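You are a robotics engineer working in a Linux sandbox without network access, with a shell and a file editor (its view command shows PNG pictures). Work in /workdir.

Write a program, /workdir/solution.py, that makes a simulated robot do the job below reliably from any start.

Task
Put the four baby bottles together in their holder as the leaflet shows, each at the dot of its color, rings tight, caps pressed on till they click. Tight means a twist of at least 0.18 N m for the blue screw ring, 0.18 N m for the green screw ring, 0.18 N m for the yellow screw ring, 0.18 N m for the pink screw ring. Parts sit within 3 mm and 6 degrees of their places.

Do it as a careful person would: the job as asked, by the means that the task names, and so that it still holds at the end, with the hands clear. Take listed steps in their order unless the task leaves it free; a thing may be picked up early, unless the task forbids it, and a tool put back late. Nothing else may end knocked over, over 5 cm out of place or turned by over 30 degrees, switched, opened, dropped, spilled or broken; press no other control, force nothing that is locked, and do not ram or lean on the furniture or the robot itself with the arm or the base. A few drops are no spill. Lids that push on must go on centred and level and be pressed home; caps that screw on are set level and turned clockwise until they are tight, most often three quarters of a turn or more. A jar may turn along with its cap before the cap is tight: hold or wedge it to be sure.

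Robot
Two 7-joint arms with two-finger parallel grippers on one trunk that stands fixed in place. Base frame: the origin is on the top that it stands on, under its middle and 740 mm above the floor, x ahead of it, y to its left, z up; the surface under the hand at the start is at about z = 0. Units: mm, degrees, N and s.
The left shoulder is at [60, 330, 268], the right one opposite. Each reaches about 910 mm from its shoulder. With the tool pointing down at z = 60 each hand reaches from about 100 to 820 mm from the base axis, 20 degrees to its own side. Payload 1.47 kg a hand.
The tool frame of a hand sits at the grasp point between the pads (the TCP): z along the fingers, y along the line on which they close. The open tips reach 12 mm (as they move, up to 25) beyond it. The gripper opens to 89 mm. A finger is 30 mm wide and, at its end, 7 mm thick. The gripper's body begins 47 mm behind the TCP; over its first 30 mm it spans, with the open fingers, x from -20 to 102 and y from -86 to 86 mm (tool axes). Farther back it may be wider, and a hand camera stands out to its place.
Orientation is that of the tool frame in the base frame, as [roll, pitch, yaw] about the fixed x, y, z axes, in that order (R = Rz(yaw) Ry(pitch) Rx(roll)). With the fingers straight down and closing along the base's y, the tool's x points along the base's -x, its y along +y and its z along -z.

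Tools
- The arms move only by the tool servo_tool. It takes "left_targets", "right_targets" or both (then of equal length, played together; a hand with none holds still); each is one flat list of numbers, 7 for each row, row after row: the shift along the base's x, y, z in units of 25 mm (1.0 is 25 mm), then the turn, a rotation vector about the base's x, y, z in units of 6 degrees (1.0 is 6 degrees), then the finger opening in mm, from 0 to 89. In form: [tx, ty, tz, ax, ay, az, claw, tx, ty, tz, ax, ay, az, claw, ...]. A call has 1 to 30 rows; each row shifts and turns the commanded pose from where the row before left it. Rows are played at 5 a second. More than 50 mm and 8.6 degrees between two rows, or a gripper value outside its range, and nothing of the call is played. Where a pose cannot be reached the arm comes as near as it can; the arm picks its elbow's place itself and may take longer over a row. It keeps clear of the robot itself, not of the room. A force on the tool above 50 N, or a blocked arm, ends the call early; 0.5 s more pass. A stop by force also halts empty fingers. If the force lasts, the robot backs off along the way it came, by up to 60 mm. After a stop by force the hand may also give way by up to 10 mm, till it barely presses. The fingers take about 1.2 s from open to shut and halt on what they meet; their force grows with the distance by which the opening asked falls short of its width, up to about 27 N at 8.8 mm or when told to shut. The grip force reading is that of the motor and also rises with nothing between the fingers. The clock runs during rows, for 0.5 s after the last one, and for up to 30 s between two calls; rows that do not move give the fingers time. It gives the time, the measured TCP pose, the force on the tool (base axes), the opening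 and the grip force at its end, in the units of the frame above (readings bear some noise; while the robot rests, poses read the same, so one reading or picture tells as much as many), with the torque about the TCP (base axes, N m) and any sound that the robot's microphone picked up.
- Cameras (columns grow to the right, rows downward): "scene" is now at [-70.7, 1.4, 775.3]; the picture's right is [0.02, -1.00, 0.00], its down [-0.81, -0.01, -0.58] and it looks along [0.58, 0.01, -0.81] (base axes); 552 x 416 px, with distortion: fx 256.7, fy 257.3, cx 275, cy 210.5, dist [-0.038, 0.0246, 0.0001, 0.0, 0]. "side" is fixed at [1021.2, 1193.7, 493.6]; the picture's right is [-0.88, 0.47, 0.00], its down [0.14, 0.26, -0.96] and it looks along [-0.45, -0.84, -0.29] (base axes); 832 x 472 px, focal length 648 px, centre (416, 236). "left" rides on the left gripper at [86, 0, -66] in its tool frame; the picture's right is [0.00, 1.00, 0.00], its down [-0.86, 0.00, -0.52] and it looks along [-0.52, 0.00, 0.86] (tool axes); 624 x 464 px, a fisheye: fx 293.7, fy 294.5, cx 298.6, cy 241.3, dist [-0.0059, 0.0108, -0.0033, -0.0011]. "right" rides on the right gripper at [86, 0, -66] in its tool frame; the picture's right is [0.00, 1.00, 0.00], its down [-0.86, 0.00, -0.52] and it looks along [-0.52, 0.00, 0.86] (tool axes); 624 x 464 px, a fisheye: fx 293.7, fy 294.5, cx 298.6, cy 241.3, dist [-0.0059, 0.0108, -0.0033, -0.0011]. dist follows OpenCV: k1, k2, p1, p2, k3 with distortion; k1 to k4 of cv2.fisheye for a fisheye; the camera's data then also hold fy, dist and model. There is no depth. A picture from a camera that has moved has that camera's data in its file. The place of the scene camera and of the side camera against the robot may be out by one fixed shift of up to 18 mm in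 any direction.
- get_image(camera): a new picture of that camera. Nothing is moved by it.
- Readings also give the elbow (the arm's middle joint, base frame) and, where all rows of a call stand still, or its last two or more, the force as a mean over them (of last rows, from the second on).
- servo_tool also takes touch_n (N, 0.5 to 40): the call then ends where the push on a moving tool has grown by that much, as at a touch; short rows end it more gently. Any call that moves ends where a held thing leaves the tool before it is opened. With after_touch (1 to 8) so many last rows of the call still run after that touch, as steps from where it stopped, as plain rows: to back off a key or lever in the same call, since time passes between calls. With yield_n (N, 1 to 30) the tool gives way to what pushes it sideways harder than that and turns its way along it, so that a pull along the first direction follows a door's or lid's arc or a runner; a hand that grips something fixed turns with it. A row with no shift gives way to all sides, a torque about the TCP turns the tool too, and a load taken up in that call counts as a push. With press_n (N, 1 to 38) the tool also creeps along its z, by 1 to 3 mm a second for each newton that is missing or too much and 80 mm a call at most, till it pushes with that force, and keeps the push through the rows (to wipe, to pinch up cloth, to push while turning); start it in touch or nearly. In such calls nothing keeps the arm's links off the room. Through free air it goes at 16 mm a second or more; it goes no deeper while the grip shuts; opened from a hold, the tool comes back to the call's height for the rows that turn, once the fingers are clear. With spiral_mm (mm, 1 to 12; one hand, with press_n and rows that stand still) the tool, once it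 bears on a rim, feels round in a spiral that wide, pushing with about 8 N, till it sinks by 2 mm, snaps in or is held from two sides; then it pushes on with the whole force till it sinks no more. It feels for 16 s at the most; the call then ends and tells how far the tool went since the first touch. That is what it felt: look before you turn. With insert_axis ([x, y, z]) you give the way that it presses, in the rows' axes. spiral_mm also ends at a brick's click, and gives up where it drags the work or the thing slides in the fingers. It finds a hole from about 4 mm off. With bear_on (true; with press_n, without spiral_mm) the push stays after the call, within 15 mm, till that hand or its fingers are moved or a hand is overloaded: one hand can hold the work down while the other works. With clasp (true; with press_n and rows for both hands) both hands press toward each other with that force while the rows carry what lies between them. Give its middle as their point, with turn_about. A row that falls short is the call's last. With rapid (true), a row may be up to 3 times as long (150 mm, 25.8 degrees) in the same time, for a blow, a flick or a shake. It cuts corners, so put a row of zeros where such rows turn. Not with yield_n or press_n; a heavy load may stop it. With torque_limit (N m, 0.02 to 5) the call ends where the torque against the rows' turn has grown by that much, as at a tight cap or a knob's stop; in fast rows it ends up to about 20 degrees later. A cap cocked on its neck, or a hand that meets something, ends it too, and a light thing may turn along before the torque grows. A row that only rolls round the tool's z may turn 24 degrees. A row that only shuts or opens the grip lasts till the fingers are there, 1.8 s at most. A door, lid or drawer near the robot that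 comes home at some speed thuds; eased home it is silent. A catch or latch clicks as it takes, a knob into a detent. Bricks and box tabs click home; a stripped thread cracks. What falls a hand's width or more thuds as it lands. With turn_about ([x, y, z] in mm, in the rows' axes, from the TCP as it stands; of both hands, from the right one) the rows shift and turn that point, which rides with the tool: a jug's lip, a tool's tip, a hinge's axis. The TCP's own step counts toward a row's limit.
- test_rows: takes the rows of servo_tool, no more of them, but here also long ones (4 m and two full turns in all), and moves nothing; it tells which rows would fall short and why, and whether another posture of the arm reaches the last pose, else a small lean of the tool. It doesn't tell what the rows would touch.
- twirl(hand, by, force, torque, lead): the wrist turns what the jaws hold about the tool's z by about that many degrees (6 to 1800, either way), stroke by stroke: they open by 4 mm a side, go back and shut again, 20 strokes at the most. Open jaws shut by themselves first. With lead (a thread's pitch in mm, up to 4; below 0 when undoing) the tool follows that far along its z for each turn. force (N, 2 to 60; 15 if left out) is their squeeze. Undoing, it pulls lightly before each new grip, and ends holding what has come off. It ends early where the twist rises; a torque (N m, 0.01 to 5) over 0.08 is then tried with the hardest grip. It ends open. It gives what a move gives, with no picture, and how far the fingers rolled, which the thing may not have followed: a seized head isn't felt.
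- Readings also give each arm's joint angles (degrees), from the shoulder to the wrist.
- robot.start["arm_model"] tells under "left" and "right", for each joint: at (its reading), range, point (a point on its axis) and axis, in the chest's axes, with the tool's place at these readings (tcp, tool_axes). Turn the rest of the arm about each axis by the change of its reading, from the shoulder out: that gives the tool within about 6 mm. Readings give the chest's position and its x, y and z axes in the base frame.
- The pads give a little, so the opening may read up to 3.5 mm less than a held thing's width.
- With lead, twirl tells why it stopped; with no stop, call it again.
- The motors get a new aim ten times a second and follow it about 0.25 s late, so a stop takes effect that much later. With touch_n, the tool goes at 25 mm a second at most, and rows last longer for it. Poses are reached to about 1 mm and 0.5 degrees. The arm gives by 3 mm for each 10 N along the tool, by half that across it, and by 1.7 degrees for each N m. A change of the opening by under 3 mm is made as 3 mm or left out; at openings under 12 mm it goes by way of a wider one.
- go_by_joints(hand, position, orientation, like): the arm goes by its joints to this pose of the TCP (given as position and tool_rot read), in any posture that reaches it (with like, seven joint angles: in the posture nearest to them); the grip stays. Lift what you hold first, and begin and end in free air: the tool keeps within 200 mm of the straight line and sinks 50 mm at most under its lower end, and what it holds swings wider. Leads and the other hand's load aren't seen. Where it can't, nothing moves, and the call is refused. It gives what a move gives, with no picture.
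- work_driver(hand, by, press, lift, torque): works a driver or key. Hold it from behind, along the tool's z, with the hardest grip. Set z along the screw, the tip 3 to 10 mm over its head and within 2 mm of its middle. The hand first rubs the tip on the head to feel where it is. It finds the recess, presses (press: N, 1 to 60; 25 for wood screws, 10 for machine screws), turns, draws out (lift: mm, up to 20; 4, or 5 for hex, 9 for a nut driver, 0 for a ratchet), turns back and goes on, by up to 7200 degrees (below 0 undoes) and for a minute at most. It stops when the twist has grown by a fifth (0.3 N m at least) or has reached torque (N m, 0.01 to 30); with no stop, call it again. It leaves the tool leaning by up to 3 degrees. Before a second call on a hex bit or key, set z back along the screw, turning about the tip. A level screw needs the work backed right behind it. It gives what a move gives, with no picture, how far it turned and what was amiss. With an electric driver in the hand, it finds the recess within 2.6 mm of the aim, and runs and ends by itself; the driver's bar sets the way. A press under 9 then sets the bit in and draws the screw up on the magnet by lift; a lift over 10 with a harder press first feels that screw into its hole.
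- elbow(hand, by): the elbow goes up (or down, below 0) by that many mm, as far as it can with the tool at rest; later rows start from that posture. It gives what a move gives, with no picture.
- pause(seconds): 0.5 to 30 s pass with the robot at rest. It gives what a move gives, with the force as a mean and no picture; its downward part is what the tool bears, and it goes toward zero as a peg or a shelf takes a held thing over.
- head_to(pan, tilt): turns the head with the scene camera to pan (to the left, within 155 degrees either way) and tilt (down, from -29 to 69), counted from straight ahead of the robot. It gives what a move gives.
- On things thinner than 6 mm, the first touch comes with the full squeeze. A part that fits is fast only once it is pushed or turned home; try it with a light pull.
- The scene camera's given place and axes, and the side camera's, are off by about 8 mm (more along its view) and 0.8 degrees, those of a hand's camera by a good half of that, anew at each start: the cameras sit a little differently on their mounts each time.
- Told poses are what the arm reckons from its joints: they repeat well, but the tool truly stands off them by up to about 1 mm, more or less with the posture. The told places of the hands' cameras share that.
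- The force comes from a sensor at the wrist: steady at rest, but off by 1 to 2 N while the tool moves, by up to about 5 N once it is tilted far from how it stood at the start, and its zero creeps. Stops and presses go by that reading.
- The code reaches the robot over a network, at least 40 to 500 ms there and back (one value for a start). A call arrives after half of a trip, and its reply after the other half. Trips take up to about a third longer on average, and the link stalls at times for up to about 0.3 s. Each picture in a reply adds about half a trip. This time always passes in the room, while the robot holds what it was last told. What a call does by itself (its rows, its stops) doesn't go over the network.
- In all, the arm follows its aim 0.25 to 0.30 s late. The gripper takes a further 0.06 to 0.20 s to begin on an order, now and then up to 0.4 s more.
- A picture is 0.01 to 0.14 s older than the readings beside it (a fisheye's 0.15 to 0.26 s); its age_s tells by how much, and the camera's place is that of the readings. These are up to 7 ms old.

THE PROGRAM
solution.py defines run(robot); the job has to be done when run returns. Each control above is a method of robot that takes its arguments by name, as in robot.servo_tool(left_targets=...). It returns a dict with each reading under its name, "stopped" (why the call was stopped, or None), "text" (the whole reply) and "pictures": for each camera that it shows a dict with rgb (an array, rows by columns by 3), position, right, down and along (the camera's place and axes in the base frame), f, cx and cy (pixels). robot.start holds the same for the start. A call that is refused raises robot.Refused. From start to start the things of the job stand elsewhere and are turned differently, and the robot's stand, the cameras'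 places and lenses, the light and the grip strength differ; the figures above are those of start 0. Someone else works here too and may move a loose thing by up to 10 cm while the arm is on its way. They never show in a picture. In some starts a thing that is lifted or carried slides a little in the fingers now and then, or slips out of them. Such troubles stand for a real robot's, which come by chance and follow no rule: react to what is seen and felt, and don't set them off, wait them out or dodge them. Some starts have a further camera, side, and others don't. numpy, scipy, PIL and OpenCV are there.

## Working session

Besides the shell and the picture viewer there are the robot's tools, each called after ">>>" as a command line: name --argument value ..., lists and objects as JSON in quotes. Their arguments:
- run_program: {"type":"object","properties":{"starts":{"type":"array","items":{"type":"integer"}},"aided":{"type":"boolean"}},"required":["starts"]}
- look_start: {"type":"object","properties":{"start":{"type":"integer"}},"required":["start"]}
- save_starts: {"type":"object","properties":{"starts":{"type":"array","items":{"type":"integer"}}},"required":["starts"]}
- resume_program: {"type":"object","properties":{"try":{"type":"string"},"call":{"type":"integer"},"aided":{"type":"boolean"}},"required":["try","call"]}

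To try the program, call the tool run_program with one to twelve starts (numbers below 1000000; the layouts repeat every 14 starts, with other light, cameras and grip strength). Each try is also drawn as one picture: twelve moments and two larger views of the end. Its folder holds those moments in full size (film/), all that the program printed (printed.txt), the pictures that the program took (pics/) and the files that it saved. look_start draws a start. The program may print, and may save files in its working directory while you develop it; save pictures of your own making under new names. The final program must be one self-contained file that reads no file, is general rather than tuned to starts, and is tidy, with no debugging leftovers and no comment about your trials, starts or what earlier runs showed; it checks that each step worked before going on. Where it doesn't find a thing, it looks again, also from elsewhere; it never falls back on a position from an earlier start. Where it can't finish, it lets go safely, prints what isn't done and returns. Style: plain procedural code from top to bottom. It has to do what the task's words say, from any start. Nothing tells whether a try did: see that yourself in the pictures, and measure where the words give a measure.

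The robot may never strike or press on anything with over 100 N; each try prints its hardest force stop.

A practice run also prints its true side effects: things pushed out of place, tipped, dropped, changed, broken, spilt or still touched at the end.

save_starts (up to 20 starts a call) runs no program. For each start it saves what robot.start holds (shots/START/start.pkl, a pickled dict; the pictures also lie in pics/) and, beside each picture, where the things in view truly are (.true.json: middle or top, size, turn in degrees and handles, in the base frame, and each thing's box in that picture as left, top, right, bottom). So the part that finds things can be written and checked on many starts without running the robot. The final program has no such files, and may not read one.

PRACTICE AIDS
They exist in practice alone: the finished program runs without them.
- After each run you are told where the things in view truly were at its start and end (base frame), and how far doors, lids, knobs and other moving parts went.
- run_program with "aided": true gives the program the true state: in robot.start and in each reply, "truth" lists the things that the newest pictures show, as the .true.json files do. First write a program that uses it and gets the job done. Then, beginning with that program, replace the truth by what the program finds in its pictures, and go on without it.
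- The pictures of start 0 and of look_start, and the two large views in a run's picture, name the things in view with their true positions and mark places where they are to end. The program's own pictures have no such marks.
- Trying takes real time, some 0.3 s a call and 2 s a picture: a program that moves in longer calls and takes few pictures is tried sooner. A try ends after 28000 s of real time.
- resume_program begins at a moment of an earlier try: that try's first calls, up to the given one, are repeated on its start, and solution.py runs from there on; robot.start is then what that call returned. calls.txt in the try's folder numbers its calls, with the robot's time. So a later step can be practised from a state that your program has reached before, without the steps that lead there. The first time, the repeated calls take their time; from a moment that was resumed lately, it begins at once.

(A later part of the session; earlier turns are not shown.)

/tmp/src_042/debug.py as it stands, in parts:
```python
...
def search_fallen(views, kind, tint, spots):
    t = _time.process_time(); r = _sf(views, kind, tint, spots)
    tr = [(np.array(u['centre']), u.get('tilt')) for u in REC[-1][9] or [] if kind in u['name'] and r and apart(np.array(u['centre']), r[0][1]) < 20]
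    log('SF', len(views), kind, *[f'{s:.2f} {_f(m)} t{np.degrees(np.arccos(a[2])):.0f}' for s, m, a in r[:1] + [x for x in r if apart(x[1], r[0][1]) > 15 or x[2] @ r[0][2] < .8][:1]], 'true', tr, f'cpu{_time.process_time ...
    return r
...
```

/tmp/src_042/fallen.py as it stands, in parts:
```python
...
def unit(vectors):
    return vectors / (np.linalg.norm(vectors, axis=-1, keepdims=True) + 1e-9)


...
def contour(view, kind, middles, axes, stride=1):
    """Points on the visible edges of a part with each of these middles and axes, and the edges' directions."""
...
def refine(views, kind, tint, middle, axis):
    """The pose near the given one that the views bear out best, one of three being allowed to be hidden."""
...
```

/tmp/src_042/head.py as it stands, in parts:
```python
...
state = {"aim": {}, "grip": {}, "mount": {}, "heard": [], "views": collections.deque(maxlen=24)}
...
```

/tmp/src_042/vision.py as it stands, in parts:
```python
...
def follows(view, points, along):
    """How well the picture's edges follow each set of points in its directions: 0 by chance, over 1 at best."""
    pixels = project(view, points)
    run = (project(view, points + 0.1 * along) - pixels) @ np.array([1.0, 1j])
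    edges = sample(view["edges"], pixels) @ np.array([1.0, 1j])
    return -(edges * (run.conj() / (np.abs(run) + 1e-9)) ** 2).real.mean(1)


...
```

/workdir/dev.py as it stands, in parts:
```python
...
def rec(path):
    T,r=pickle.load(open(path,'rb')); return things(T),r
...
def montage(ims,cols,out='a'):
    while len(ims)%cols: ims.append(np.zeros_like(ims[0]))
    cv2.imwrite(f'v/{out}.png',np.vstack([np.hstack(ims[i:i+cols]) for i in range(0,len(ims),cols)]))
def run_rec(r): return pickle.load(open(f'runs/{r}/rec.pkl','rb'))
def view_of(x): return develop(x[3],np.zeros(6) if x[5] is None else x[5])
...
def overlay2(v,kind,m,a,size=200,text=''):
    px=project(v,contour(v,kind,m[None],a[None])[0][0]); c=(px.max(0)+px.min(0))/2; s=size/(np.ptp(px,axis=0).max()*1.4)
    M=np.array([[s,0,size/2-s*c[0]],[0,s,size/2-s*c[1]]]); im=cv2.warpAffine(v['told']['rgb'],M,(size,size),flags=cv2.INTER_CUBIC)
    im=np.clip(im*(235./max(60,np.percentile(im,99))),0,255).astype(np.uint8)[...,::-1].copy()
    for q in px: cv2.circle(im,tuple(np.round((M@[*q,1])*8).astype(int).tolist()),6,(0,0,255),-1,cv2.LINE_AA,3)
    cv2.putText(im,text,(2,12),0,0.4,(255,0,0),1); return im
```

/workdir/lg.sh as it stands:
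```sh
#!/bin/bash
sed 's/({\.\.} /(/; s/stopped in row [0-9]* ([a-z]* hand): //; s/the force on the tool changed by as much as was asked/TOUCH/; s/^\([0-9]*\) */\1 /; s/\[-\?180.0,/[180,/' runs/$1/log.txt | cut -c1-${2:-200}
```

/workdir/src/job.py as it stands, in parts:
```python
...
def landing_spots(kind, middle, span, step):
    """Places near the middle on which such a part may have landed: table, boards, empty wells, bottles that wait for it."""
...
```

```bash
cd /workdir && ./lg.sh 042_start303 190 | awk '$1>=255 && $1<=325' | cut -c1-175 | head -90
```

```text
255 .ease [377.0,18.8,145.8] [179.8,0.2,1.0] F [-0.4,0.0,-0.7] Mz 0.01 g 0.00 22.70  
256 <fasten True
256 >mount (tube green)
256 >hover (right tube green [564.2,-441.3,13.0] 0.00)
263 look 34 right [544.4,-441.7,165.0] q [-12.0,9.0,-1.0,117.0,0.0,54.0,-13.0]
263 <fit_heights (tube [564.0,-441.1,13.0]) (([564.0,-441.1,13.0] 1.83))
266 look 35 right [563.7,-441.7,127.6] q [-12.0,15.0,-1.0,115.0,0.0,50.0,-12.0]
266 <fit (tube [564.0,-441.1,13.0] 3.00) ([564.0,-441.1,13.0] 1.45)
266 <hover [564.0,-441.1,13.0]
266 >pick (right tube [564.0,-441.1,13.0])
268 .sink [564.3,-440.4,115.3] [179.9,-0.4,-0.8] F [-0.3,0.1,-0.3] Mz 0.01 g 33.90 0.10  
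269 .sink [564.1,-441.4,111.0] [180,0.1,-0.3] F [-0.3,0.3,-0.2] Mz 0.01 g 33.90 0.00 TOUCH 
272 .fingers [564.3,-441.3,111.9] [180,0.1,-0.3] F [-0.4,0.5,-0.3] Mz 0.01 g 19.90 27.70  
274 >set_on (green)
276 look 36 right [347.6,-152.0,237.6] q [31.0,-26.0,1.0,140.0,0.0,66.0,31.0]
276 <fit (bottle [378.3,-150.0,10.0] 3.00) ([378.7,-149.6,10.0] 1.26)
276 <fit (well [378.3,-150.0,10.0] 3.00) ([377.9,-149.8,10.0] 0.88)
280 >lower (right tube [378.9,-149.6,141.6])
284 .sink [379.5,-149.0,146.0] [-179.8,0.1,0.7] F [-0.1,0.0,-0.4] Mz 0.01 g 19.90 27.90  
285 .sink [381.0,-148.6,143.6] [-179.5,-0.3,0.2] F [-0.4,0.0,-0.2] Mz 0.01 g 19.90 28.00 TOUCH 
285 <lower 2.00
287 .fingers [379.8,-149.6,143.4] [180,-0.3,0.2] F [-0.4,-0.2,-0.4] Mz 0.00 g 33.50 0.00  
288 >fasten (right tube green)
290 look 37 right [347.8,-149.8,200.3] q [30.0,-24.0,2.0,145.0,1.0,59.0,30.0]
290 <fit (tube [376.9,-148.7,42.7] 3.00) ([379.1,-147.7,42.7] 1.28)
290 <fit (bottle [376.9,-148.7,10.0] 3.00) ([376.5,-148.1,10.0] 0.91)
290 >press_home (right tube [379.1,-147.7,42.7] 0.57)
292 .fingers [348.0,-149.8,200.7] [-179.8,0.1,0.7] F [-0.2,0.0,-0.6] Mz 0.01 g 0.00 22.10  
295 .sink [379.5,-148.1,148.6] [180,-0.1,0.6] F [-0.3,0.1,-0.5] Mz 0.01 g 0.00 22.10  
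296 .sink [379.1,-147.2,146.4] [180,-0.2,0.6] F [0.1,-0.2,-0.3] Mz 0.01 g 0.00 22.40 TOUCH 
298 .press [379.3,-147.6,145.9] [179.7,0.1,0.4] F [0.3,1.2,17.0] Mz 0.00 g 0.00 21.90  
301 .press [380.6,-146.9,145.7] [179.7,0.0,0.5] F [-1.2,0.3,37.3] Mz 0.01 g 0.00 22.20  
302 .press [381.1,-146.8,145.6] [179.7,-0.1,0.5] F [-2.5,-0.2,40.9] Mz 0.01 g 0.00 22.00  
304 .ease [379.5,-147.6,147.2] [179.8,0.4,0.4] F [-0.2,-0.2,-0.5] Mz -0.01 g 0.00 22.30  
305 !trouble the tube did not go home
305 >fasten (right tube green)
307 look 38 right [346.9,-148.9,200.0] q [31.0,-24.0,1.0,145.0,1.0,59.0,31.0]
307 <fit (tube [377.4,-150.0,42.7] 3.00) ([380.8,-149.4,42.7] 1.27)
307 <fit (bottle [377.4,-150.0,10.0] 3.00) ([378.2,-149.8,10.0] 0.85)
307 >press_home (right tube [380.8,-149.4,42.7] 0.58)
309 .fingers [347.0,-148.8,200.0] [180,0.1,0.5] F [-0.3,0.0,-0.5] Mz 0.00 g 0.00 20.60  
312 .sink [380.4,-149.1,148.3] [179.9,-0.4,1.0] F [-0.4,-0.1,-0.3] Mz 0.01 g 0.00 20.80  
314 .sink [381.6,-148.8,146.6] [180,0.1,1.0] F [-0.7,-0.3,0.2] Mz 0.00 g 0.00 21.20 TOUCH 
316 .press [380.6,-149.5,145.9] [180,-0.3,0.3] F [0.9,0.9,18.3] Mz 0.00 g 0.00 21.60  
318 .press [380.9,-149.0,145.4] [-179.9,-0.5,0.2] F [0.5,-0.1,36.3] Mz 0.00 g 0.00 21.80  
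319 .press [381.2,-148.9,145.4] [-179.9,-0.6,0.2] F [-0.4,-0.4,38.6] Mz 0.00 g 0.00 21.90  
321 .ease [379.7,-149.2,146.6] [180,-0.2,0.2] F [0.0,0.2,0.1] Mz 0.00 g 0.00 20.40  
322 !trouble the tube did not go home
322 >fasten (right tube green)
324 look 39 right [347.4,-150.4,200.6] q [30.0,-24.0,2.0,145.0,1.0,59.0,31.0]
324 <fit (tube [377.0,-149.6,42.7] 3.00) ([379.4,-149.0,42.7] 1.31)
324 <fit (bottle [377.0,-149.6,10.0] 3.00) ([376.8,-149.4,10.0] 0.93)
324 >press_home (right tube [379.4,-149.0,42.7] 0.53)
```

```bash
cd /workdir && ./lg.sh 042_start307 190 | awk '$1>=425 && $1<=720' | grep -v '\.roll' | cut -c1-175 | head -90
```

```text
430 look 57 right [525.4,-412.6,164.9] q [-11.0,5.0,1.0,122.0,-0.0,53.0,-10.0]
430 <fit_heights (tube [545.1,-412.2,13.0]) (([545.1,-412.2,13.0] 1.65))
433 look 58 right [544.8,-412.0,127.4] q [-11.0,11.0,2.0,121.0,-0.0,48.0,-10.0]
433 <fit (tube [545.1,-412.2,13.0] 3.00) ([545.3,-412.4,13.0] 0.96)
433 <hover [545.3,-412.4,13.0]
433 >pick (right tube [545.3,-412.4,13.0])
434 .sink [544.9,-412.1,115.0] [-179.9,-0.2,0.4] F [-0.3,0.0,-0.6] Mz 0.01 g 34.00 0.20  
436 .sink [545.9,-412.8,110.2] [-179.9,0.0,0.5] F [0.4,-0.1,0.2] Mz 0.01 g 34.00 0.40 TOUCH 
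438 .fingers [545.2,-412.9,111.1] [-179.9,-0.2,0.4] F [-0.3,-0.2,-0.6] Mz 0.00 g 20.10 28.10  
440 >set_on (yellow)
440 .joints heard: thud
442 !trouble the tube slipped out
442 >fasten (right tube yellow)
446 look 59 right [374.0,33.0,199.8] q [45.0,4.0,4.0,117.0,-0.0,59.0,62.0]
446 <fit (tube [404.5,27.8,42.7] 3.00) ([407.3,26.4,42.7] 0.65)
446 <fit (bottle [404.5,27.8,10.0] 3.00) ([405.5,27.8,10.0] 1.36)
446 <fasten False
446 >recover (tube yellow 40.00)
451 look 60 right [497.4,-167.6,199.8] q [30.0,1.0,-9.0,120.0,0.0,59.0,64.0]
453 look 61 right [497.4,-167.7,199.7] q [28.0,1.0,-8.0,120.0,0.0,59.0,-0.0]
455 look 62 right [497.3,-167.6,199.6] q [26.0,1.0,-6.0,120.0,0.0,59.0,-65.0]
455 SF 3 tube 0.40 [536.3,-220.4,16.5] t82 0.36 [443.3,-103.2,25.8] t101 true () cpu3
464 look 63 left [455.5,275.4,319.9] q [7.0,-16.0,1.0,118.0,0.0,78.0,8.0]
464 SF 1 tube 1.01 [543.9,421.5,17.5] t67 0.92 [399.2,63.6,68.2] t67 true () cpu4
471 look 64 left [509.8,369.0,199.7] q [-1.0,-2.0,-4.0,124.0,-0.0,58.0,-59.0]
473 look 65 left [510.0,369.8,199.5] q [-2.0,-2.0,-3.0,124.0,0.0,58.0,6.0]
474 look 66 left [509.9,369.4,199.9] q [-3.0,-2.0,-2.0,124.0,0.0,58.0,71.0]
474 SF 3 tube 0.61 [542.9,443.3,31.3] t112 0.53 [545.7,475.5,46.5] t177 true () cpu3
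482 look 67 left [383.5,76.6,199.8] q [33.0,-9.0,5.0,132.0,1.0,57.0,-66.0]
484 look 68 left [383.4,76.6,199.5] q [33.0,-9.0,5.0,132.0,1.0,57.0,-1.0]
486 look 69 left [383.4,76.3,200.4] q [27.0,-9.0,11.0,132.0,2.0,58.0,64.0]
486 SF 3 tube 0.64 [405.1,34.1,76.2] t12 0.52 [426.7,43.2,62.2] t90 true () cpu3
494 look 70 left [492.4,234.3,199.8] q [20.0,-3.0,-8.0,125.0,-1.0,58.0,-64.0]
495 look 71 left [492.4,234.5,199.6] q [18.0,-3.0,-6.0,125.0,-0.0,58.0,0.0]
497 look 72 left [492.6,234.9,199.3] q [16.0,-3.0,-3.0,126.0,0.0,58.0,65.0]
497 SF 3 tube 0.65 [540.4,277.6,32.3] t116 0.55 [492.5,226.9,18.0] t87 true () cpu3
506 look 73 right [434.3,-395.8,319.8] q [-12.0,-19.0,2.0,121.0,1.0,78.0,-11.0]
506 SF 1 tube 0.71 [531.1,-470.0,28.3] t97 0.67 [435.2,-472.9,26.8] t98 true () cpu4
513 look 74 right [496.5,-402.0,260.0] q [-12.0,-6.0,2.0,118.0,0.0,68.0,72.0]
515 look 75 right [496.7,-402.1,259.9] q [-8.0,-6.0,-1.0,118.0,-0.0,68.0,7.0]
516 look 76 right [496.7,-402.2,259.8] q [-5.0,-6.0,-4.0,118.0,-0.0,68.0,-58.0]
516 SF 3 tube 0.48 [544.5,-436.4,14.0] t81 0.47 [522.6,-470.5,19.5] t88 true () cpu2
523 look 77 right [414.6,-413.4,199.9] q [-16.0,-18.0,2.0,140.0,1.0,58.0,72.0]
525 look 78 right [414.4,-413.5,199.5] q [-6.0,-18.0,-6.0,140.0,-2.0,58.0,10.0]
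526 look 79 right [414.7,-413.2,200.1] q [5.0,-19.0,-17.0,140.0,-7.0,58.0,-52.0]
526 SF 3 tube 0.49 [427.2,-411.7,27.8] t96 0.48 [409.9,-412.5,25.3] t93 true () cpu3
532 look 80 right [501.1,-95.4,320.0] q [20.0,4.0,8.0,97.0,-1.0,79.0,28.0]
532 SF 1 tube 0.75 [421.6,-254.9,32.8] t108 0.72 [393.4,-255.0,34.8] t108 true () cpu4
539 look 81 right [402.0,-259.0,200.5] q [12.0,-22.0,-0.0,143.0,-0.0,59.0,65.0]
541 look 82 right [401.9,-259.0,200.2] q [22.0,-22.0,-9.0,143.0,-4.0,59.0,3.0]
542 look 83 right [402.0,-259.4,199.8] q [34.0,-23.0,-20.0,143.0,-9.0,59.0,-58.0]
542 SF 3 tube 0.48 [415.6,-190.2,15.3] t83 0.39 [357.6,-186.2,13.0] t76 true () cpu4
552 look 84 left [368.3,166.0,199.9] q [28.0,-22.0,0.0,143.0,0.0,58.0,-65.0]
554 look 85 left [368.5,166.1,200.6] q [17.0,-22.0,10.0,143.0,5.0,59.0,-4.0]
555 look 86 left [368.7,166.4,199.7] q [6.0,-23.0,20.0,143.0,9.0,59.0,57.0]
555 SF 3 tube 0.57 [431.8,227.2,23.5] t84 0.57 [383.7,150.5,20.5] t66 true () cpu3
560 look 87 left [492.8,80.0,319.6] q [22.0,4.0,9.0,97.0,-0.0,79.0,30.0]
560 SF 1 tube 1.03 [547.0,247.0,20.0] t63 0.94 [553.1,357.1,26.3] t103 true () cpu4
569 look 88 left [533.6,355.7,199.9] q [2.0,2.0,-5.0,119.0,0.0,59.0,-65.0]
570 look 89 left [533.1,355.9,199.7] q [3.0,2.0,-6.0,119.0,0.0,58.0,-0.0]
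572 look 90 left [533.1,355.5,199.6] q [4.0,2.0,-7.0,119.0,0.0,59.0,65.0]
572 SF 3 tube 0.51 [546.8,299.2,29.3] t89 0.49 [546.0,404.3,23.8] t90 true () cpu4
580 look 91 left [533.6,271.9,200.1] q [6.0,3.0,1.0,118.0,0.0,59.0,-65.0]
582 look 92 left [533.6,272.0,199.9] q [7.0,3.0,-0.0,118.0,-0.0,59.0,0.0]
584 look 93 left [533.6,272.1,199.7] q [9.0,3.0,-2.0,118.0,-0.0,59.0,65.0]
584 SF 3 tube 0.55 [492.2,229.5,13.5] t78 0.54 [546.9,244.3,19.5] t90 true () cpu3
593 look 94 right [300.1,-89.1,319.5] q [43.0,-27.0,2.0,128.0,1.0,80.0,44.0]
593 SF 1 tube 0.92 [457.3,174.8,32.0] t61 0.81 [452.5,-253.3,29.8] t110 true () cpu4
602 look 95 left [438.6,181.6,199.9] q [20.0,-10.0,2.0,133.0,0.0,58.0,-65.0]
604 look 96 left [439.4,181.7,200.6] q [14.0,-10.0,7.0,132.0,2.0,58.0,-1.0]
606 look 97 left [438.4,181.7,200.1] q [8.0,-10.0,13.0,133.0,3.0,58.0,63.0]
606 SF 3 tube 0.57 [416.4,228.2,20.0] t82 0.55 [491.3,228.7,20.0] t82 true () cpu3
611 look 98 left [300.0,88.9,320.5] q [43.0,-27.0,2.0,128.0,1.0,79.0,44.0]
611 SF 1 tube 0.91 [137.1,282.7,27.3] t102 0.84 [373.4,348.4,16.5] t83 true () cpu4
619 look 99 left [341.5,139.0,260.1] q [34.0,-26.0,-0.0,137.0,-0.0,70.0,-62.0]
620 look 100 left [341.7,139.0,260.6] q [22.0,-27.0,10.0,137.0,5.0,70.0,-2.0]
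622 look 101 left [341.5,139.2,260.2] q [10.0,-28.0,21.0,137.0,10.0,71.0,58.0]
622 SF 3 tube 0.48 [79.1,225.9,17.5] t72 0.45 [86.7,339.8,27.3] t102 true () cpu4
631 look 102 left [400.1,349.7,199.8] q [-3.0,-23.0,-1.0,145.0,-0.0,59.0,-64.0]
632 look 103 left [399.2,349.4,200.3] q [-13.0,-24.0,9.0,145.0,4.0,59.0,-4.0]
634 look 104 left [400.2,349.6,199.6] q [-26.0,-25.0,21.0,144.0,10.0,60.0,57.0]
634 SF 3 tube 0.54 [389.7,416.5,28.3] t102 0.54 [340.9,286.4,19.5] t71 true () cpu4
642 look 105 left [451.6,346.6,200.0] q [-6.0,-13.0,3.0,136.0,1.0,57.0,-66.0]
644 look 106 left [451.6,346.6,199.9] q [-12.0,-13.0,9.0,136.0,2.0,57.0,-2.0]
645 look 107 left [451.7,346.5,199.9] q [-18.0,-14.0,15.0,136.0,4.0,58.0,62.0]
645 SF 3 tube 0.55 [469.3,420.0,28.8] t89 0.54 [477.6,368.7,21.3] t90 true () cpu4
655 look 108 right [580.3,-328.4,320.2] q [-6.0,8.0,7.0,92.0,-1.0,80.0,1.0]
655 SF 1 tube 0.89 [692.8,-419.6,23.0] t90 0.72 [401.0,-471.8,23.8] t98 true () cpu3
662 look 109 right [622.8,-343.8,260.2] q [-1.0,17.0,-0.0,90.0,0.0,73.0,72.0]
663 look 110 right [622.7,-343.4,260.1] q [-7.0,17.0,7.0,90.0,-2.0,73.0,8.0]
```

```bash
cd /workdir && cat vr.py dev.py | head -80; python3 vr.py a 0.8 3 runs/042_start307 60 61 80 87 94 98; python3 vr.py b 0.9 2 runs/042_start303 36 37 38 47
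```

```text
import sys,pickle,cv2,numpy as np
# vr.py out scale cols run idx...
out,sc,cols=sys.argv[1],float(sys.argv[2]),int(sys.argv[3])
rec=pickle.load(open(sys.argv[4]+'/rec.pkl','rb'))
ims=[]
for i in map(int,sys.argv[5:]):
    im=np.ascontiguousarray(rec[i][3]['rgb'][...,::-1]); cv2.putText(im,f'{i} {rec[i][1]} {rec[i][2]}',(5,20),0,0.6,(0,0,255),2)
    ims.append(cv2.resize(im,None,fx=sc,fy=sc,interpolation=cv2.INTER_CUBIC if sc>1 else cv2.INTER_AREA))
while len(ims)%cols: ims.append(np.zeros_like(ims[0]))
cv2.imwrite('v/'+out+'.png',np.vstack([np.hstack(ims[i:i+cols]) for i in range(0,len(ims),cols)]))
from data import *
for f in ('head','motion','vision','fallen','job'): exec(open(f'src/{f}.py').read())
np.set_printoptions(precision=2,suppress=True,linewidth=200)
def rec(path):
    T,r=pickle.load(open(path,'rb')); return things(T),r
def calib(pics,verbose=True):
    vs=[develop(p,np.zeros(6)) for p in pics]; ob=[dots(v) for v in vs]
    P=np.array([np.median([d[1] for o in ob for d in o[c]],0) for c in COLOURS])
    obs=[(v,i,d[0]) for v,o in zip(vs,ob) for i,c in enumerate(COLOURS) for d in o[c] if np.linalg.norm(d[1]-P[i])<15]
    def row(p): return at(p[6:8],DOT_Z)+np.outer(DOT_PITCH*np.array([1.5,.5,-.5,-1.5]),at(heading(p[8]),0))
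    def res(p): return np.r_[np.concatenate([project(mounted(v,p[:6]),row(p)[i])-px for v,i,px in obs]),p[:6]*0.15/np.array([4,4,4,.5,.5,.5])]
    r=least_squares(res,np.r_[np.zeros(6),P.mean(0)[:2],bearing(P[0]-P[3])])
    if verbose: print('cal',r.x,len(obs),'rms',r.fun[:-6].std().round(2))
    return r.x[:6],r.x[6:]
def overlay(v,kind,p,lean=np.eye(3),size=360,draw=True):
    pts,_=outlines(v,kind,p[None],48); px=project(v,pts[0]); c=(px.max(0)+px.min(0))/2; s=size/(np.ptp(px,axis=0).max()*1.25)
    M=np.array([[s,0,size/2-s*c[0]],[0,s,size/2-s*c[1]]]); im=cv2.warpAffine(v['told']['rgb'],M,(size,size),flags=cv2.INTER_CUBIC)
    im=np.clip(im*(235./max(60,np.percentile(im,99))),0,255).astype(np.uint8)[...,::-1].copy()
    if draw:
        for q in px: cv2.circle(im,tuple(np.round((M@[*q,1])*8).astype(int).tolist()),8,(0,0,255),-1,cv2.LINE_AA,3)
    return im
def montage(ims,cols,out='a'):
    while len(ims)%cols: ims.append(np.zeros_like(ims[0]))
    cv2.imwrite(f'v/{out}.png',np.vstack([np.hstack(ims[i:i+cols]) for i in range(0,len(ims),cols)]))
def run_rec(r): return pickle.load(open(f'runs/{r}/rec.pkl','rb'))
def view_of(x): return develop(x[3],np.zeros(6) if x[5] is None else x[5])
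def fit3(v,kind,p):
    p=fit_height(v,kind,p,p[2]+np.arange(-8,9,2.))[0]
    r=minimize(lambda q:-match(v,kind,q[None])[0],p,method='Nelder-Mead',options={'initial_simplex':p+np.vstack([np.zeros(3),np.eye(3)*.7]),'xatol':.02,'fatol':1e-4})
    return r.x,-r.fun
SKIN['well']=(30,22)
def overlay2(v,kind,m,a,size=200,text=''):
    px=project(v,contour(v,kind,m[None],a[None])[0][0]); c=(px.max(0)+px.min(0))/2; s=size/(np.ptp(px,axis=0).max()*1.4)
    M=np.array([[s,0,size/2-s*c[0]],[0,s,size/2-s*c[1]]]); im=cv2.warpAffine(v['told']['rgb'],M,(size,size),flags=cv2.INTER_CUBIC)
    im=np.clip(im*(235./max(60,np.percentile(im,99))),0,255).astype(np.uint8)[...,::-1].copy()
    for q in px: cv2.circle(im,tuple(np.round((M@[*q,1])*8).astype(int).tolist()),6,(0,0,255),-1,cv2.LINE_AA,3)
    cv2.putText(im,text,(2,12),0,0.4,(255,0,0),1); return im
```

View /workdir/v/a.png

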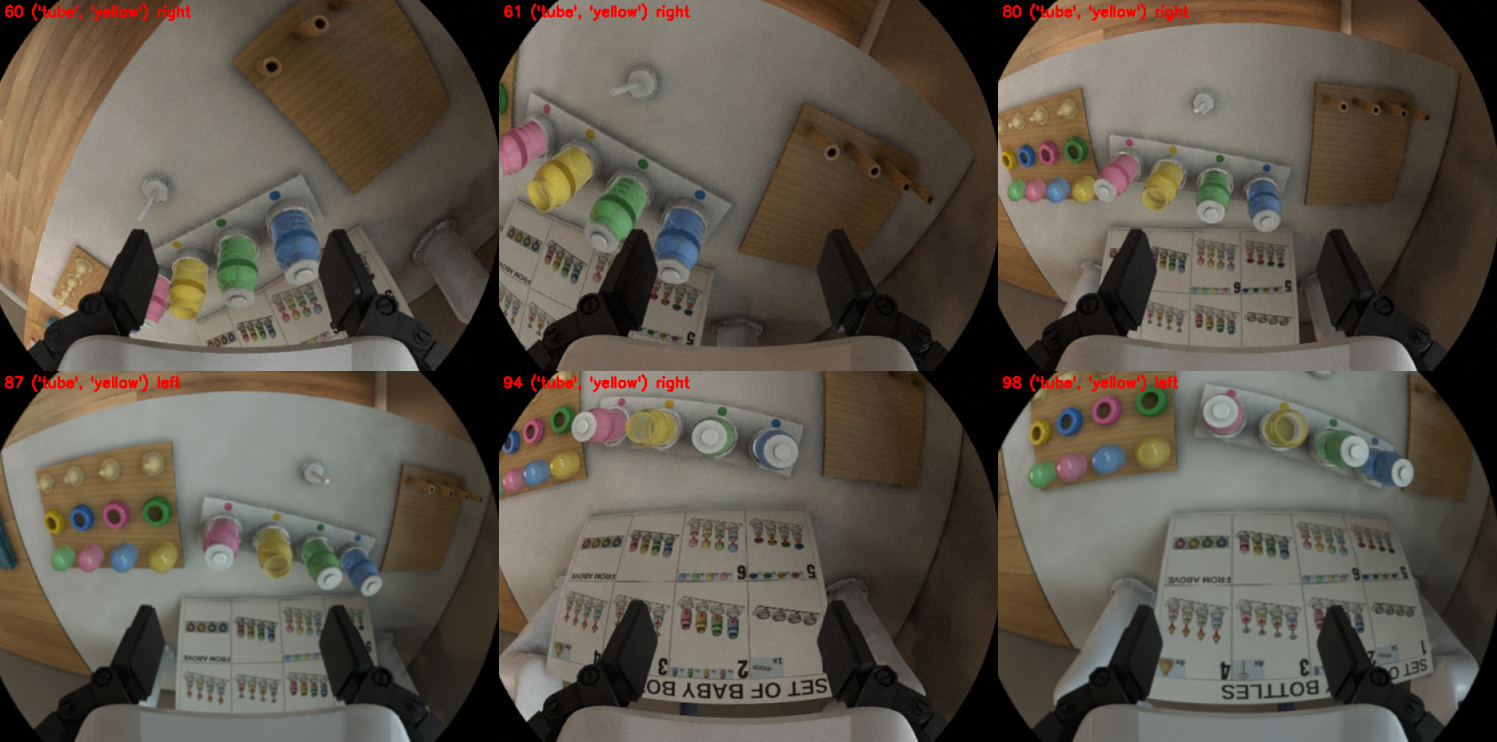

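View /workdir/v/b.png

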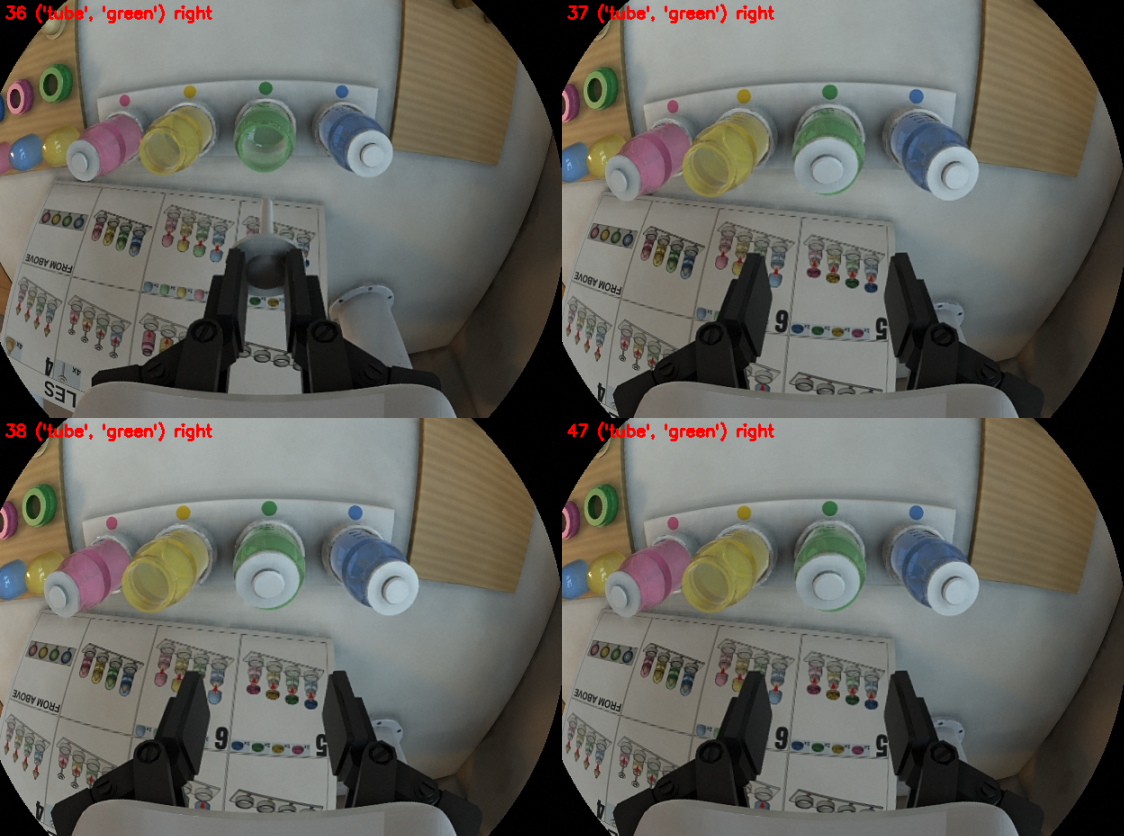

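```bash
cd /workdir && for k in tube cap nipple ring bottle; do echo -n "$k: "; for r in runs/039* runs/040* runs/041* runs/042*; do awk -v k="$k" '/>lower/{kk=$4} /<lower/{if(kk==k) printf "%s\n",$3}' $r/log.txt; done | sort -n | awk '{a[NR]=$1} END{printf "n=%d min %s p10 %s p50 %s p90 %s p97 %s top:",NR,a[1],a[int(NR*.1)],a[int(NR*.5)],a[int(NR*.9)],a[int(NR*.97)]; for(i=NR-7;i<=NR;i++) printf " %s",a[i]; print ""}'; done
cat > /tmp/t307.py <<'E'
from dev import *
import time
R=run_rec('042_start307')
state.update(wells=R[61][6],facing=R[61][7],order=('pink','yellow','green','blue'),next={'pink':'nipple','yellow':'tube','green':'nipple','blue':'nipple'}); state['middle']=state['wells'].mean(0)
true=np.array([527,-40,39.])
for idx,span,step in (([60,61,62],170,2.5),([80],280,3.5),([87],280,3.5)):
    vs=[view_of(R[i]) for i in idx]; t=time.time()
    mid=vs[0]['eye'] if len(idx)==1 else np.array([517,-167.,0])
    r=search_fallen(vs,'tube','white',landing_spots('tube',mid,span,step))
    print(idx,round(time.time()-t),[(round(s,2),m.round(),round(np.degrees(np.arccos(a[2])))) for s,m,a in r[:5]])
    print('  true',refine(vs,'tube','pale',true,np.array([0,0.01,-1.])),[follows(v,*contour(v,'tube',true[None],np.array([[0,0.001,-1.]]))) for v in vs])
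ims=[]
for i in (60,61,62,80,87):
    v=view_of(R[i]); s,m,a=refine([v],'tube','pale',true,unit(np.array([0,0.01,-1.]))); ims.append(overlay2(v,'tube',m,a,300,f'{s:.2f}'))
montage(ims,5)
E
./py /tmp/t307.py
```

```text
tube: n=113 min -0.29 p10 0.00 p50 0.30 p90 0.50 p97 0.80 top: 0.60 0.60 0.60 0.80 1.30 1.50 2.00 2.20
cap: n=96 min -2.10 p10 -0.60 p50 -0.30 p90 -0.00 p97 2.50 top: 0.10 0.10 0.50 2.50 2.50 2.90 3.00 3.30
nipple: n=113 min -0.10 p10 0.30 p50 0.60 p90 0.80 p97 8.50 top: 1.10 2.20 2.50 8.50 8.90 9.60 9.90 10.80
ring: n=107 min -6.60 p10 -0.30 p50 0.00 p90 0.30 p97 0.30 top: 0.30 0.30 0.30 0.30 0.40 2.00 3.00 7.00
bottle: n=129 min -0.40 p10 -0.20 p50 0.00 p90 0.50 p97 16.00 top: 5.40 5.60 6.90 16.00 16.00 16.80 17.01 17.40
[60, 61, 62] 14 [(np.float64(0.57), array([ 421., -183.,   19.]), 67), (np.float64(0.48), array([410., -89.,  28.]), 107), (np.float64(0.47), array([424., -14.,  41.]), 109), (np.float64(0.46), array([417., -36.,  37.]), 109), (np.float64(0.45), array([ 400., -117.,   13.]), 76)]
  true (np.float64(0.4397373435732796), array([525.63, -41.71,  40.5 ]), array([-0.01,  0.04, -1.  ])) [array([0.46]), array([0.28]), array([0.52])]
[80] 5 [(np.float64(0.75), array([ 422., -255.,   33.]), 108), (np.float64(0.72), array([ 393., -255.,   35.]), 108), (np.float64(0.7), array([387., 156.,  35.]), 119), (np.float64(0.69), array([ 607., -350.,   13.]), 79), (np.float64(0.69), array([ 379., -257.,   30.]), 109)]
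  true (np.float64(0.4704305476047088), array([522.75, -40.76,  37.5 ]), array([-0.07, -0.02, -1.  ])) [array([0.36])]
[87] 6 [(np.float64(1.03), array([547., 247.,  20.]), 63), (np.float64(0.94), array([553., 357.,  26.]), 103), (np.float64(0.93), array([553., 270.,  36.]), 105), (np.float64(0.84), array([ 324., -130.,   26.]), 73), (np.float64(0.84), array([ 303., -119.,   24.]), 95)]
  true (np.float64(0.591527565218632), array([529.84, -37.34,  38.  ]), array([-0.05, -0.09, -0.99])) [array([0.65])]
```

View /workdir/v/a.png

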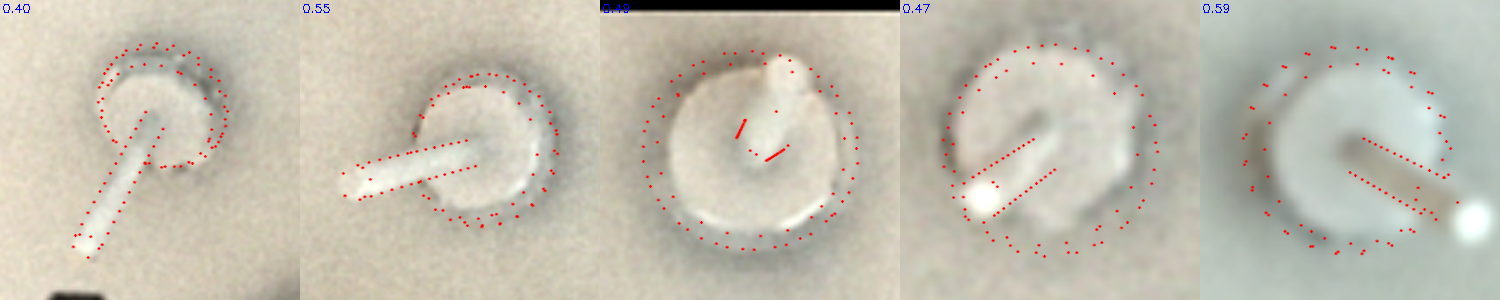

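```bash
cd /workdir && for r in runs/0[2-4]*; do [ -f $r/log.txt ] || continue; grep -q DROP $r/log.txt && continue; n=$(grep -c '>mount' $r/log.txt); [ $n -lt 4 ] && continue; echo "$r n=$n $(awk '/>mount/{j=$3} /slipped out/{printf "%s%s ", j, (th?"*":""); th=0} /thud/{th=1}' $r/log.txt)"; done | awk '{s+=substr($2,3)} NF>2{print} END{print "mounts",s,NR}'; cat /tmp/drop4.py; cat /tmp/drop2.py | head -40
```

```text
runs/024_start102 n=24 (cap (cap 
runs/024_start104 n=23 (nipple (nipple (nipple* (nipple 
runs/027_start140 n=16 (nipple* (nipple 
runs/027_start142 n=20 (nipple (nipple 
runs/030_start142 n=14 (bottle (bottle 
runs/033_start170 n=17 (tube (tube 
runs/033_start172 n=20 (tube (tube 
runs/033_start176 n=20 (nipple (nipple (nipple (nipple (nipple 
runs/038_start201 n=10 (bottle (bottle* (bottle 
runs/040_start243 n=20 (cap 
runs/040_start257 n=17 (tube 
runs/041_start202 n=17 (tube 
runs/042_start301 n=20 (nipple 
runs/042_start307 n=17 (bottle* (bottle (tube* 
mounts 1137 63

WANTED = lambda kind, colour: colour == 'blue' and kind != 'bottle' or (kind, colour) in (('tube', 'pink'), ('cap', 'pink'))
def assemble():
    find_holder()
    for hand in HANDS[::-1]: calibrate(hand)
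    for kind, following in zip(PARTS, [*PARTS, None][1:]):
        for colour in ('blue', 'pink'):
            if state['next'][colour] == kind:
                wrong = mount(kind, colour); log('RESULT', kind, colour, str(wrong))
                if not wrong: state['next'][colour] = following

DROPPED = set(); RNG = []
def drop(colour):
    hand, kind = state['held']['hand'], state['held']['kind']
    if not RNG: RNG.append(np.random.default_rng(int(abs(reading('left', 'joint angles').sum()) * 1000)))
    p = reading(hand, 'position'); poses = line(hand, at(well(colour), p[2]), step=30.0)
    k = int(RNG[0].integers(0, len(poses))); rows = []
    for i, (q, r) in enumerate(poses[:k + 1]):
        rows += [*((q - p) / 25.0), 0, 0, 0, state['grip'][hand] if i < k else state['held']['gap'] + 12]; p = q
    state['grip'][hand] = float(state['held']['gap'] + 12)
    state['last'] = state['robot'].servo_tool(**{hand + '_targets': [float(x) for x in rows]})
    state['last'] = state['robot'].pause(seconds=2.0)
    log('DROP', kind, colour, p); state['left at'] = p; state['aim'][hand] = pose(hand)
    raise Trouble('dropped on purpose')
_set_on = set_on
def set_on(colour):
    key = state['held']['kind'], colour
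    if key not in DROPPED and WANTED(*key):
        DROPPED.add(key); drop(colour)
    return _set_on(colour)
```

```bash
cd /workdir && cat src/collect.py; cat /tmp/drop3.py; ls runs | awk -F_ '{print $1}' | uniq -c | tail -22 | tr '\n' ' '; grep -l "DROP tube" runs/*/log.txt; cat data.py | head -30; ./lg.sh 042_start307 | awk '$1>=60 && $1<=70' | head
```

```text
import pickle
def snap(hand, tag, rec):
    r = state["robot"].get_image(camera=hand)
    rec.append((tag, hand, r["pictures"][hand], pose(hand), state["last"][f"{hand}_finger_gap"]))
def run(robot):
    state.update(robot=robot, last=robot.start, heard=[])
    LOG=open('log.txt','w')
    for h in HANDS: state["grip"][h]=OPEN; state["aim"][h]=pose(h)
    T={}
    for t in robot.start['truth']: T.setdefault(t['name'],[]).append(t)
    rec=[]
    for h in HANDS: park(h)
    for h in HANDS: snap(h,'survey',rec)
    state["last"]=robot.pause(seconds=0.5)
    T={}
    for t in state["last"]['truth']+robot.start['truth']:
        if all(np.linalg.norm(np.subtract(t['centre'],o['centre']))>20 for o in T.get(t['name'],[])): T.setdefault(t['name'],[]).append(t)
    H=T['bottle holder'][0]; c=np.array(H['centre'][:2]); n=heading(H['yaw']-90); u=heading(H['yaw'])
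    def go(h,p,yaw,tag,height=230):
        try: travel(h,p,yaw,height)
        except Trouble as e: print(tag,e,state["last"]["text"][-300:],file=LOG)
        print(tag,h,p.round(),yaw,'err',(reading(h,'position')-p).round(1),state["last"][h+'_joint angles'],state["last"][h+'_elbow'],file=LOG,flush=True)
    blue=np.array(T['blue screw ring'][0]['centre'][:2])
    left=[('ring',blue+[0,84*k]) for k in (-2,1)]+[('cap',blue+[-86,84*k]) for k in (-2,1)]+[('nipple',blue+[84,84*k]) for k in (-2,1)]
    right=[('bottle',np.array(T[k+' baby bottle'][0]['centre'][:2])) for k in ('yellow','green','blue')]+[('tube',np.array(t['centre'][:2])) for t in T['vent tube'][::3]]
    Z={'ring':100,'cap':115,'nipple':105,'bottle':175,'tube':165}
    tight=c[0]<300
    for h in HANDS:
        spot=c+35*n+SIDE[h]*40*u
        for z,yaw in ((230,70),(230,-70),(130,0)):
            go(h,at(spot,z),yaw+H['yaw']-90,'cal'); snap(h,'cal',rec)
        for kind,p in (left if h=='left' and not tight else [] if h=='left' else right+left if tight else right):
            go(h,at(p,Z[kind]),0,kind); snap(h,kind,rec)
            if tight and kind=='cap': go(h,at(p,70),0,'low',0)
        if tight and h=='right':
            for k in (-129,-43,129):
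                w=c-6*n+k*u; th=bearing(w-SHOULDER[h][:2]); state["grip"][h]=60
                go(h,at(w,200),0,'well'); go(h,at(w,80),0,'well low',0); go(h,at(w,135),th+75,'well+',0); go(h,at(w,135),th-75,'well-',0)
        park(h)
    pickle.dump((T,rec),open('rec.pkl','wb'))
WANTED = lambda kind, colour: True
def assemble():
    find_holder()
    for hand in HANDS[::-1]: calibrate(hand)
    for kind, following in (('bottle', 'tube'), ('tube', 'nipple')):
        for colour in ('blue', 'pink'):
            if state['next'][colour] == kind:
                wrong = mount(kind, colour); log('RESULT', kind, colour, str(wrong))
                if not wrong: state['next'][colour] = following
    for kind in ('nipple', 'ring', 'cap'):
        state['job'] = kind, 'blue'; state['left at'] = None; log('>mount', (kind, 'blue')); home = None; wrong = 'gave up'
        for attempt in range(4):
            try:
                bring(kind, 'blue', 0.0)
                if home is None: home = state['held']['origin']; drop('blue')
                state['held']['origin'] = home; state['held']['yaw'] = 0.0; put_back(); wrong = None; break
            except Trouble as t:
                withdraw()
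                if 'not found' in str(t): break
        log('RESULT', kind, str(wrong))
      1 020       1 021       1 022       1 023       3 024       1 025       1 026       6 027       1 028       1 029      10 030       6 031       1 032      12 033       6 035       6 036       1 037       3 038       6 039       3 040      12 041      10 042 runs/031_start161/log.txt
runs/031_start162/log.txt
runs/031_start164/log.txt
runs/031_start165/log.txt
runs/031_start166/log.txt
runs/035_start161/log.txt
runs/035_start162/log.txt
runs/035_start164/log.txt
runs/035_start165/log.txt
runs/035_start166/log.txt
runs/035_start175/log.txt
runs/036_start180/log.txt
runs/036_start181/log.txt
runs/036_start182/log.txt
runs/036_start183/log.txt
runs/036_start184/log.txt
runs/036_start187/log.txt
import pickle, json, glob, os, numpy as np, cv2
COL=('pink','yellow','green','blue')
def things(T):
    """name -> list of foot positions, with the unlisted rings and caps filled in from the grid"""
    out={}
    for n,ts in T.items():
        for t in ts:
            c=np.array([*t['centre'][:2],t['foot_top_z'][0]])
            if 'baby bottle' in n: out['bottle',n.split()[0]]=[c]
            elif 'tube' in n: out.setdefault(('tube',None),[]).append(c)
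            elif 'nipple' in n: out.setdefault(('nipple',None),[]).append(c)
            elif 'holder' in n: out['holder']=(c,t['yaw'])
            elif n=='blue screw ring':
                for k,dy in zip(('green','pink','blue','yellow'),(-168,-84,0,84)): out['ring',k]=[c+[0,dy,0]]
                for k,dy in zip(('yellow','blue','pink','green'),(-168,-84,0,84)): out['cap',k]=[c+[-86,dy,0]]
    return out
def merge(lists):
    T={}
    for l in lists:
        for t in l:
            if all(np.linalg.norm(np.subtract(t['centre'],o['centre']))>20 for o in T.get(t['name'],[])): T.setdefault(t['name'],[]).append(t)
    return T
def shot(s):
    st=pickle.load(open(f'shots/{s}/start.pkl','rb'))
    T=merge([json.load(open(f))['things'] for f in glob.glob(f'shots/{s}/pics/*.true.json')])
    return things(T),st
SHOTS=sorted(int(x) for x in os.listdir('shots'))
61 .sink [449.1,-308.7,79.9] [180,0.0,-0.4] F [-0.1,0.3,-0.1] Mz 0.01 g 72.10 0.10  
63 .fingers [449.2,-308.7,80.2] [179.9,0.0,-0.4] F [-0.1,0.5,0.0] Mz 0.01 g 53.20 27.40  
65 >set_on (blue)
65 .joints heard: thud
66 !trouble the bottle slipped out
66 >fasten (right bottle blue)
69 look 13 right [338.5,-133.0,200.0] q [34.0,-24.0,1.0,145.0,0.0,58.0,47.0]
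69 <fit (bottle [368.3,-139.2,10.0] 3.00) ([372.3,-142.6,10.0] 0.15)
69 <fit (well [368.3,-139.2,10.0] 3.00) ([368.3,-139.2,10.0] 1.70)
69 <fasten False
```

```bash
cd /workdir && for r in runs/035* runs/036*; do echo "== $r"; awk '/>mount \(tube/{on=1} />mount \(nipple/{on=0} on' $r/log.txt | grep -E 'DROP|RESULT|PLAN|!trouble|<lower|<hover' | sed 's/^\([0-9]*\) */\1 /' | cut -c1-120 | head -12; done 2>/dev/null | cut -c1-110 | awk '/^==/{print; n=0; next} /DROP|RESULT|trouble/{print}' | head -80; ./py -c "
import pickle
R=pickle.load(open('/workdir/runs/036_start180/rec.pkl','rb')); print(R[20][9][:3] if R[20][9] else None)"
```

```text
== runs/035_start161
1072 DROP tube blue [482.9,-187.3,238.2]
1072 !trouble dropped on purpose
1184 !trouble the tube slipped out
1207 RESULT tube blue None
== runs/035_start162
411 DROP tube blue [502.3,-245.4,238.1]
411 !trouble dropped on purpose
486 RESULT tube blue None
== runs/035_start164
342 DROP tube blue [445.4,-151.9,237.7]
342 !trouble dropped on purpose
480 RESULT tube blue None
504 DROP tube pink [425.2,121.2,237.0]
504 !trouble dropped on purpose
523 !trouble the tube did not go home
543 RESULT tube pink None
== runs/035_start165
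466 DROP tube blue [483.9,-326.5,237.8]
466 !trouble dropped on purpose
527 RESULT tube blue None
547 DROP tube pink [507.0,-303.0,237.9]
547 !trouble dropped on purpose
626 !trouble the tube slipped out
659 !trouble the left hand did not get to [228. 165. 200.]: stopped in row 9 (left hand): the arm was blocked 
== runs/035_start166
1005 DROP tube blue [401.4,-157.4,237.9]
1005 !trouble dropped on purpose
1141 RESULT tube blue None
== runs/035_start175
970 DROP tube pink [395.0,123.6,238.0]
970 !trouble dropped on purpose
1008 !trouble the left hand did not get to [236. 203. 200.]: stopped in row 11 (left hand): the arm was blocke
1104 RESULT tube pink None
== runs/036_start180
346 DROP tube pink [477.0,-127.5,238.1]
346 !trouble dropped on purpose
383 !trouble the tube slipped out
492 RESULT tube pink None
== runs/036_start181
521 DROP tube blue [456.1,-219.4,238.0]
521 !trouble dropped on purpose
678 RESULT tube blue None
== runs/036_start182
408 DROP tube pink [441.9,93.4,237.8]
408 !trouble dropped on purpose
529 RESULT tube pink None
== runs/036_start183
403 DROP tube blue [526.6,-260.2,237.8]
403 !trouble dropped on purpose
442 !trouble the fingers did not get round the fallen tube
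506 !trouble the tube met something 19 mm over its place
548 !trouble the fingers did not get round the tube
== runs/036_start184
543 DROP tube blue [406.5,-158.1,237.7]
543 !trouble dropped on purpose
658 RESULT tube blue None
680 DROP tube pink [484.5,-111.7,238.0]
680 !trouble dropped on purpose
798 RESULT tube pink None
== runs/036_start187
466 DROP tube blue [190.8,-380.4,238.2]
466 !trouble dropped on purpose
492 RESULT tube blue None
521 DROP tube pink [239.9,-296.3,237.9]
521 !trouble dropped on purpose
695 !trouble the left hand did not get to [ 171. -197.  200.]: out of reach
739 !trouble the right hand did not get to [135. 270. 200.]: out of reach
852 RESULT tube pink None
[{'name': 'bottle holder', 'centre': [367.0, -18.0, 16.0], 'size': [344.0, 90.0, 32.0], 'yaw': 98.0, 'tilt': 0, 'foot_top_z': [0.0, 32.0]}, {'name': 'blue baby bottle', 'centre': [1601.0, 206.0, -713.0], 'size': [54.0, 54.0, 100.0], 'yaw': 124.0, 'tilt': 90, 'foot_top_z': [-750.0, -676.0]}, {'name': 'vent tube', 'centre': [543.0, -401.0, 52.0], 'size': [40.0, 39.0, 78.0], 'yaw': 92.0, 'tilt': 0, 'foot_top_z': [13.0, 91.0]}]
```

```bash
cd /workdir && cat > /tmp/tubeset.py <<'E'
from dev import *
out=[]
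for r in sorted(glob.glob('runs/03[156]*'))+['runs/042_start307']:
    if not os.path.exists(r+'/rec.pkl'): continue
    R=pickle.load(open(r+'/rec.pkl','rb')); last=None
    for i,x in enumerate(R):
        if not x[1] or x[1][0]!='tube' or 'recover' not in x[0] or 'hover' in x[0] or 'put_back' in x[0]: continue
        T=x[9] if len(x)>9 and x[9] else ([{'name':'vent tube','centre':[527,-40,39],'tilt':180}] if '307' in r else [])
        f=[t for t in T if t['name']=='vent tube' and (t.get('tilt',0)>8) and t['centre'][2]>-5]
        if not f: continue
        t=f[0]; key=tuple(np.round(np.array(t['centre'])/8))
        if key!=last: print(); print(r[5:],t['centre'],t['tilt'],t.get('yaw'),end=': '); last=key
        print(f"{i}{'i' if 'inspect' in x[0] else 's'}",end=' ')
        out.append((r[5:],i,'inspect' in x[0],np.array(t['centre'],float),t['tilt'],x[3],x[5],x[6],x[4]))
pickle.dump(out,open('/tmp/tubeset.pkl','wb')); print(len(out))
E
./py /tmp/tubeset.py | cut -c1-200
```

```text
035_start162 [409.0, -243.0, 49.0] 180 69.0: 44i 45i 46i 
035_start165 [553.0, -301.0, 12.0] 77 65.0: 69i 70i 71i 
035_start165 [506.0, -282.0, 17.0] 85 168.0: 79i 80i 81i 82s 83i 84i 85i 86s 87i 88i 89i 
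035_start165 [462.0, -145.0, 12.0] 77 148.0: 93i 94i 95i 96s 97i 98s 99i 100i 101i 102i 103i 104i 105s 106i 107i 108i 109s 110i 111i 112i 113s 114i 115i 116i 117i 118i 119i 120s 121i 122i 123i 124i 12
035_start166 [495.0, -197.0, 17.0] 68 147.0: 191i 192i 193i 194s 195i 196i 197i 198i 199i 200i 201s 202i 203i 204i 
036_start180 [443.0, -137.0, 17.0] 85 58.0: 62i 63i 64i 
036_start181 [455.0, -249.0, 20.0] 74 124.0: 84i 85i 86i 87s 88i 89i 90i 91i 92i 93i 94i 95i 96i 97s 98i 99i 100i 
036_start182 [534.0, 22.0, 12.0] 77 -38.0: 65i 66i 67i 68s 69i 70i 71i 
036_start183 [513.0, -274.0, 22.0] 77 129.0: 52i 53i 54i 
036_start183 [519.0, -267.0, 22.0] 77 132.0: 55i 56i 57i 
036_start183 [523.0, -7.0, 12.0] 77 26.0: 73i 74i 75i 
036_start183 [523.0, -25.0, 12.0] 77 -163.0: 79i 80i 81i 
036_start183 [541.0, -53.0, 12.0] 77 -34.0: 87i 88i 89i 
036_start183 [568.0, -84.0, 12.0] 77 106.0: 91i 92i 93i 
036_start184 [403.0, -356.0, 22.0] 77 -7.0: 70i 71i 72i 73s 74i 75i 76i 77i 78i 79i 80s 81i 82i 83i 91i 92i 93i 94s 95i 96i 97i 98i 99i 100i 101s 102i 103i 104i 
036_start187 [191.0, -206.0, 49.0] 180 -20.0: 65i 66i 67i 68s 69i 70i 71i 72i 73i 74i 75i 76i 77i 78s 79i 80i 81i 82i 83i 84i 85s 86i 87i 88i 89i 90i 91i 92s 93i 94i 95i 96i 97i 98i 99s 100s 101i 102i
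042_start307 [527, -40, 39] 180 None: 60i 61i 62i 63s 64i 65i 66i 67i 68i 69i 70i 71i 72i 73s 74i 75i 76i 77i 78i 79i 80s 81i 82i 83i 84i 85i 86i 87s 88i 89i 90i 91i 92i 93i 94s 95i 96i 97i 98s 99i 10
```

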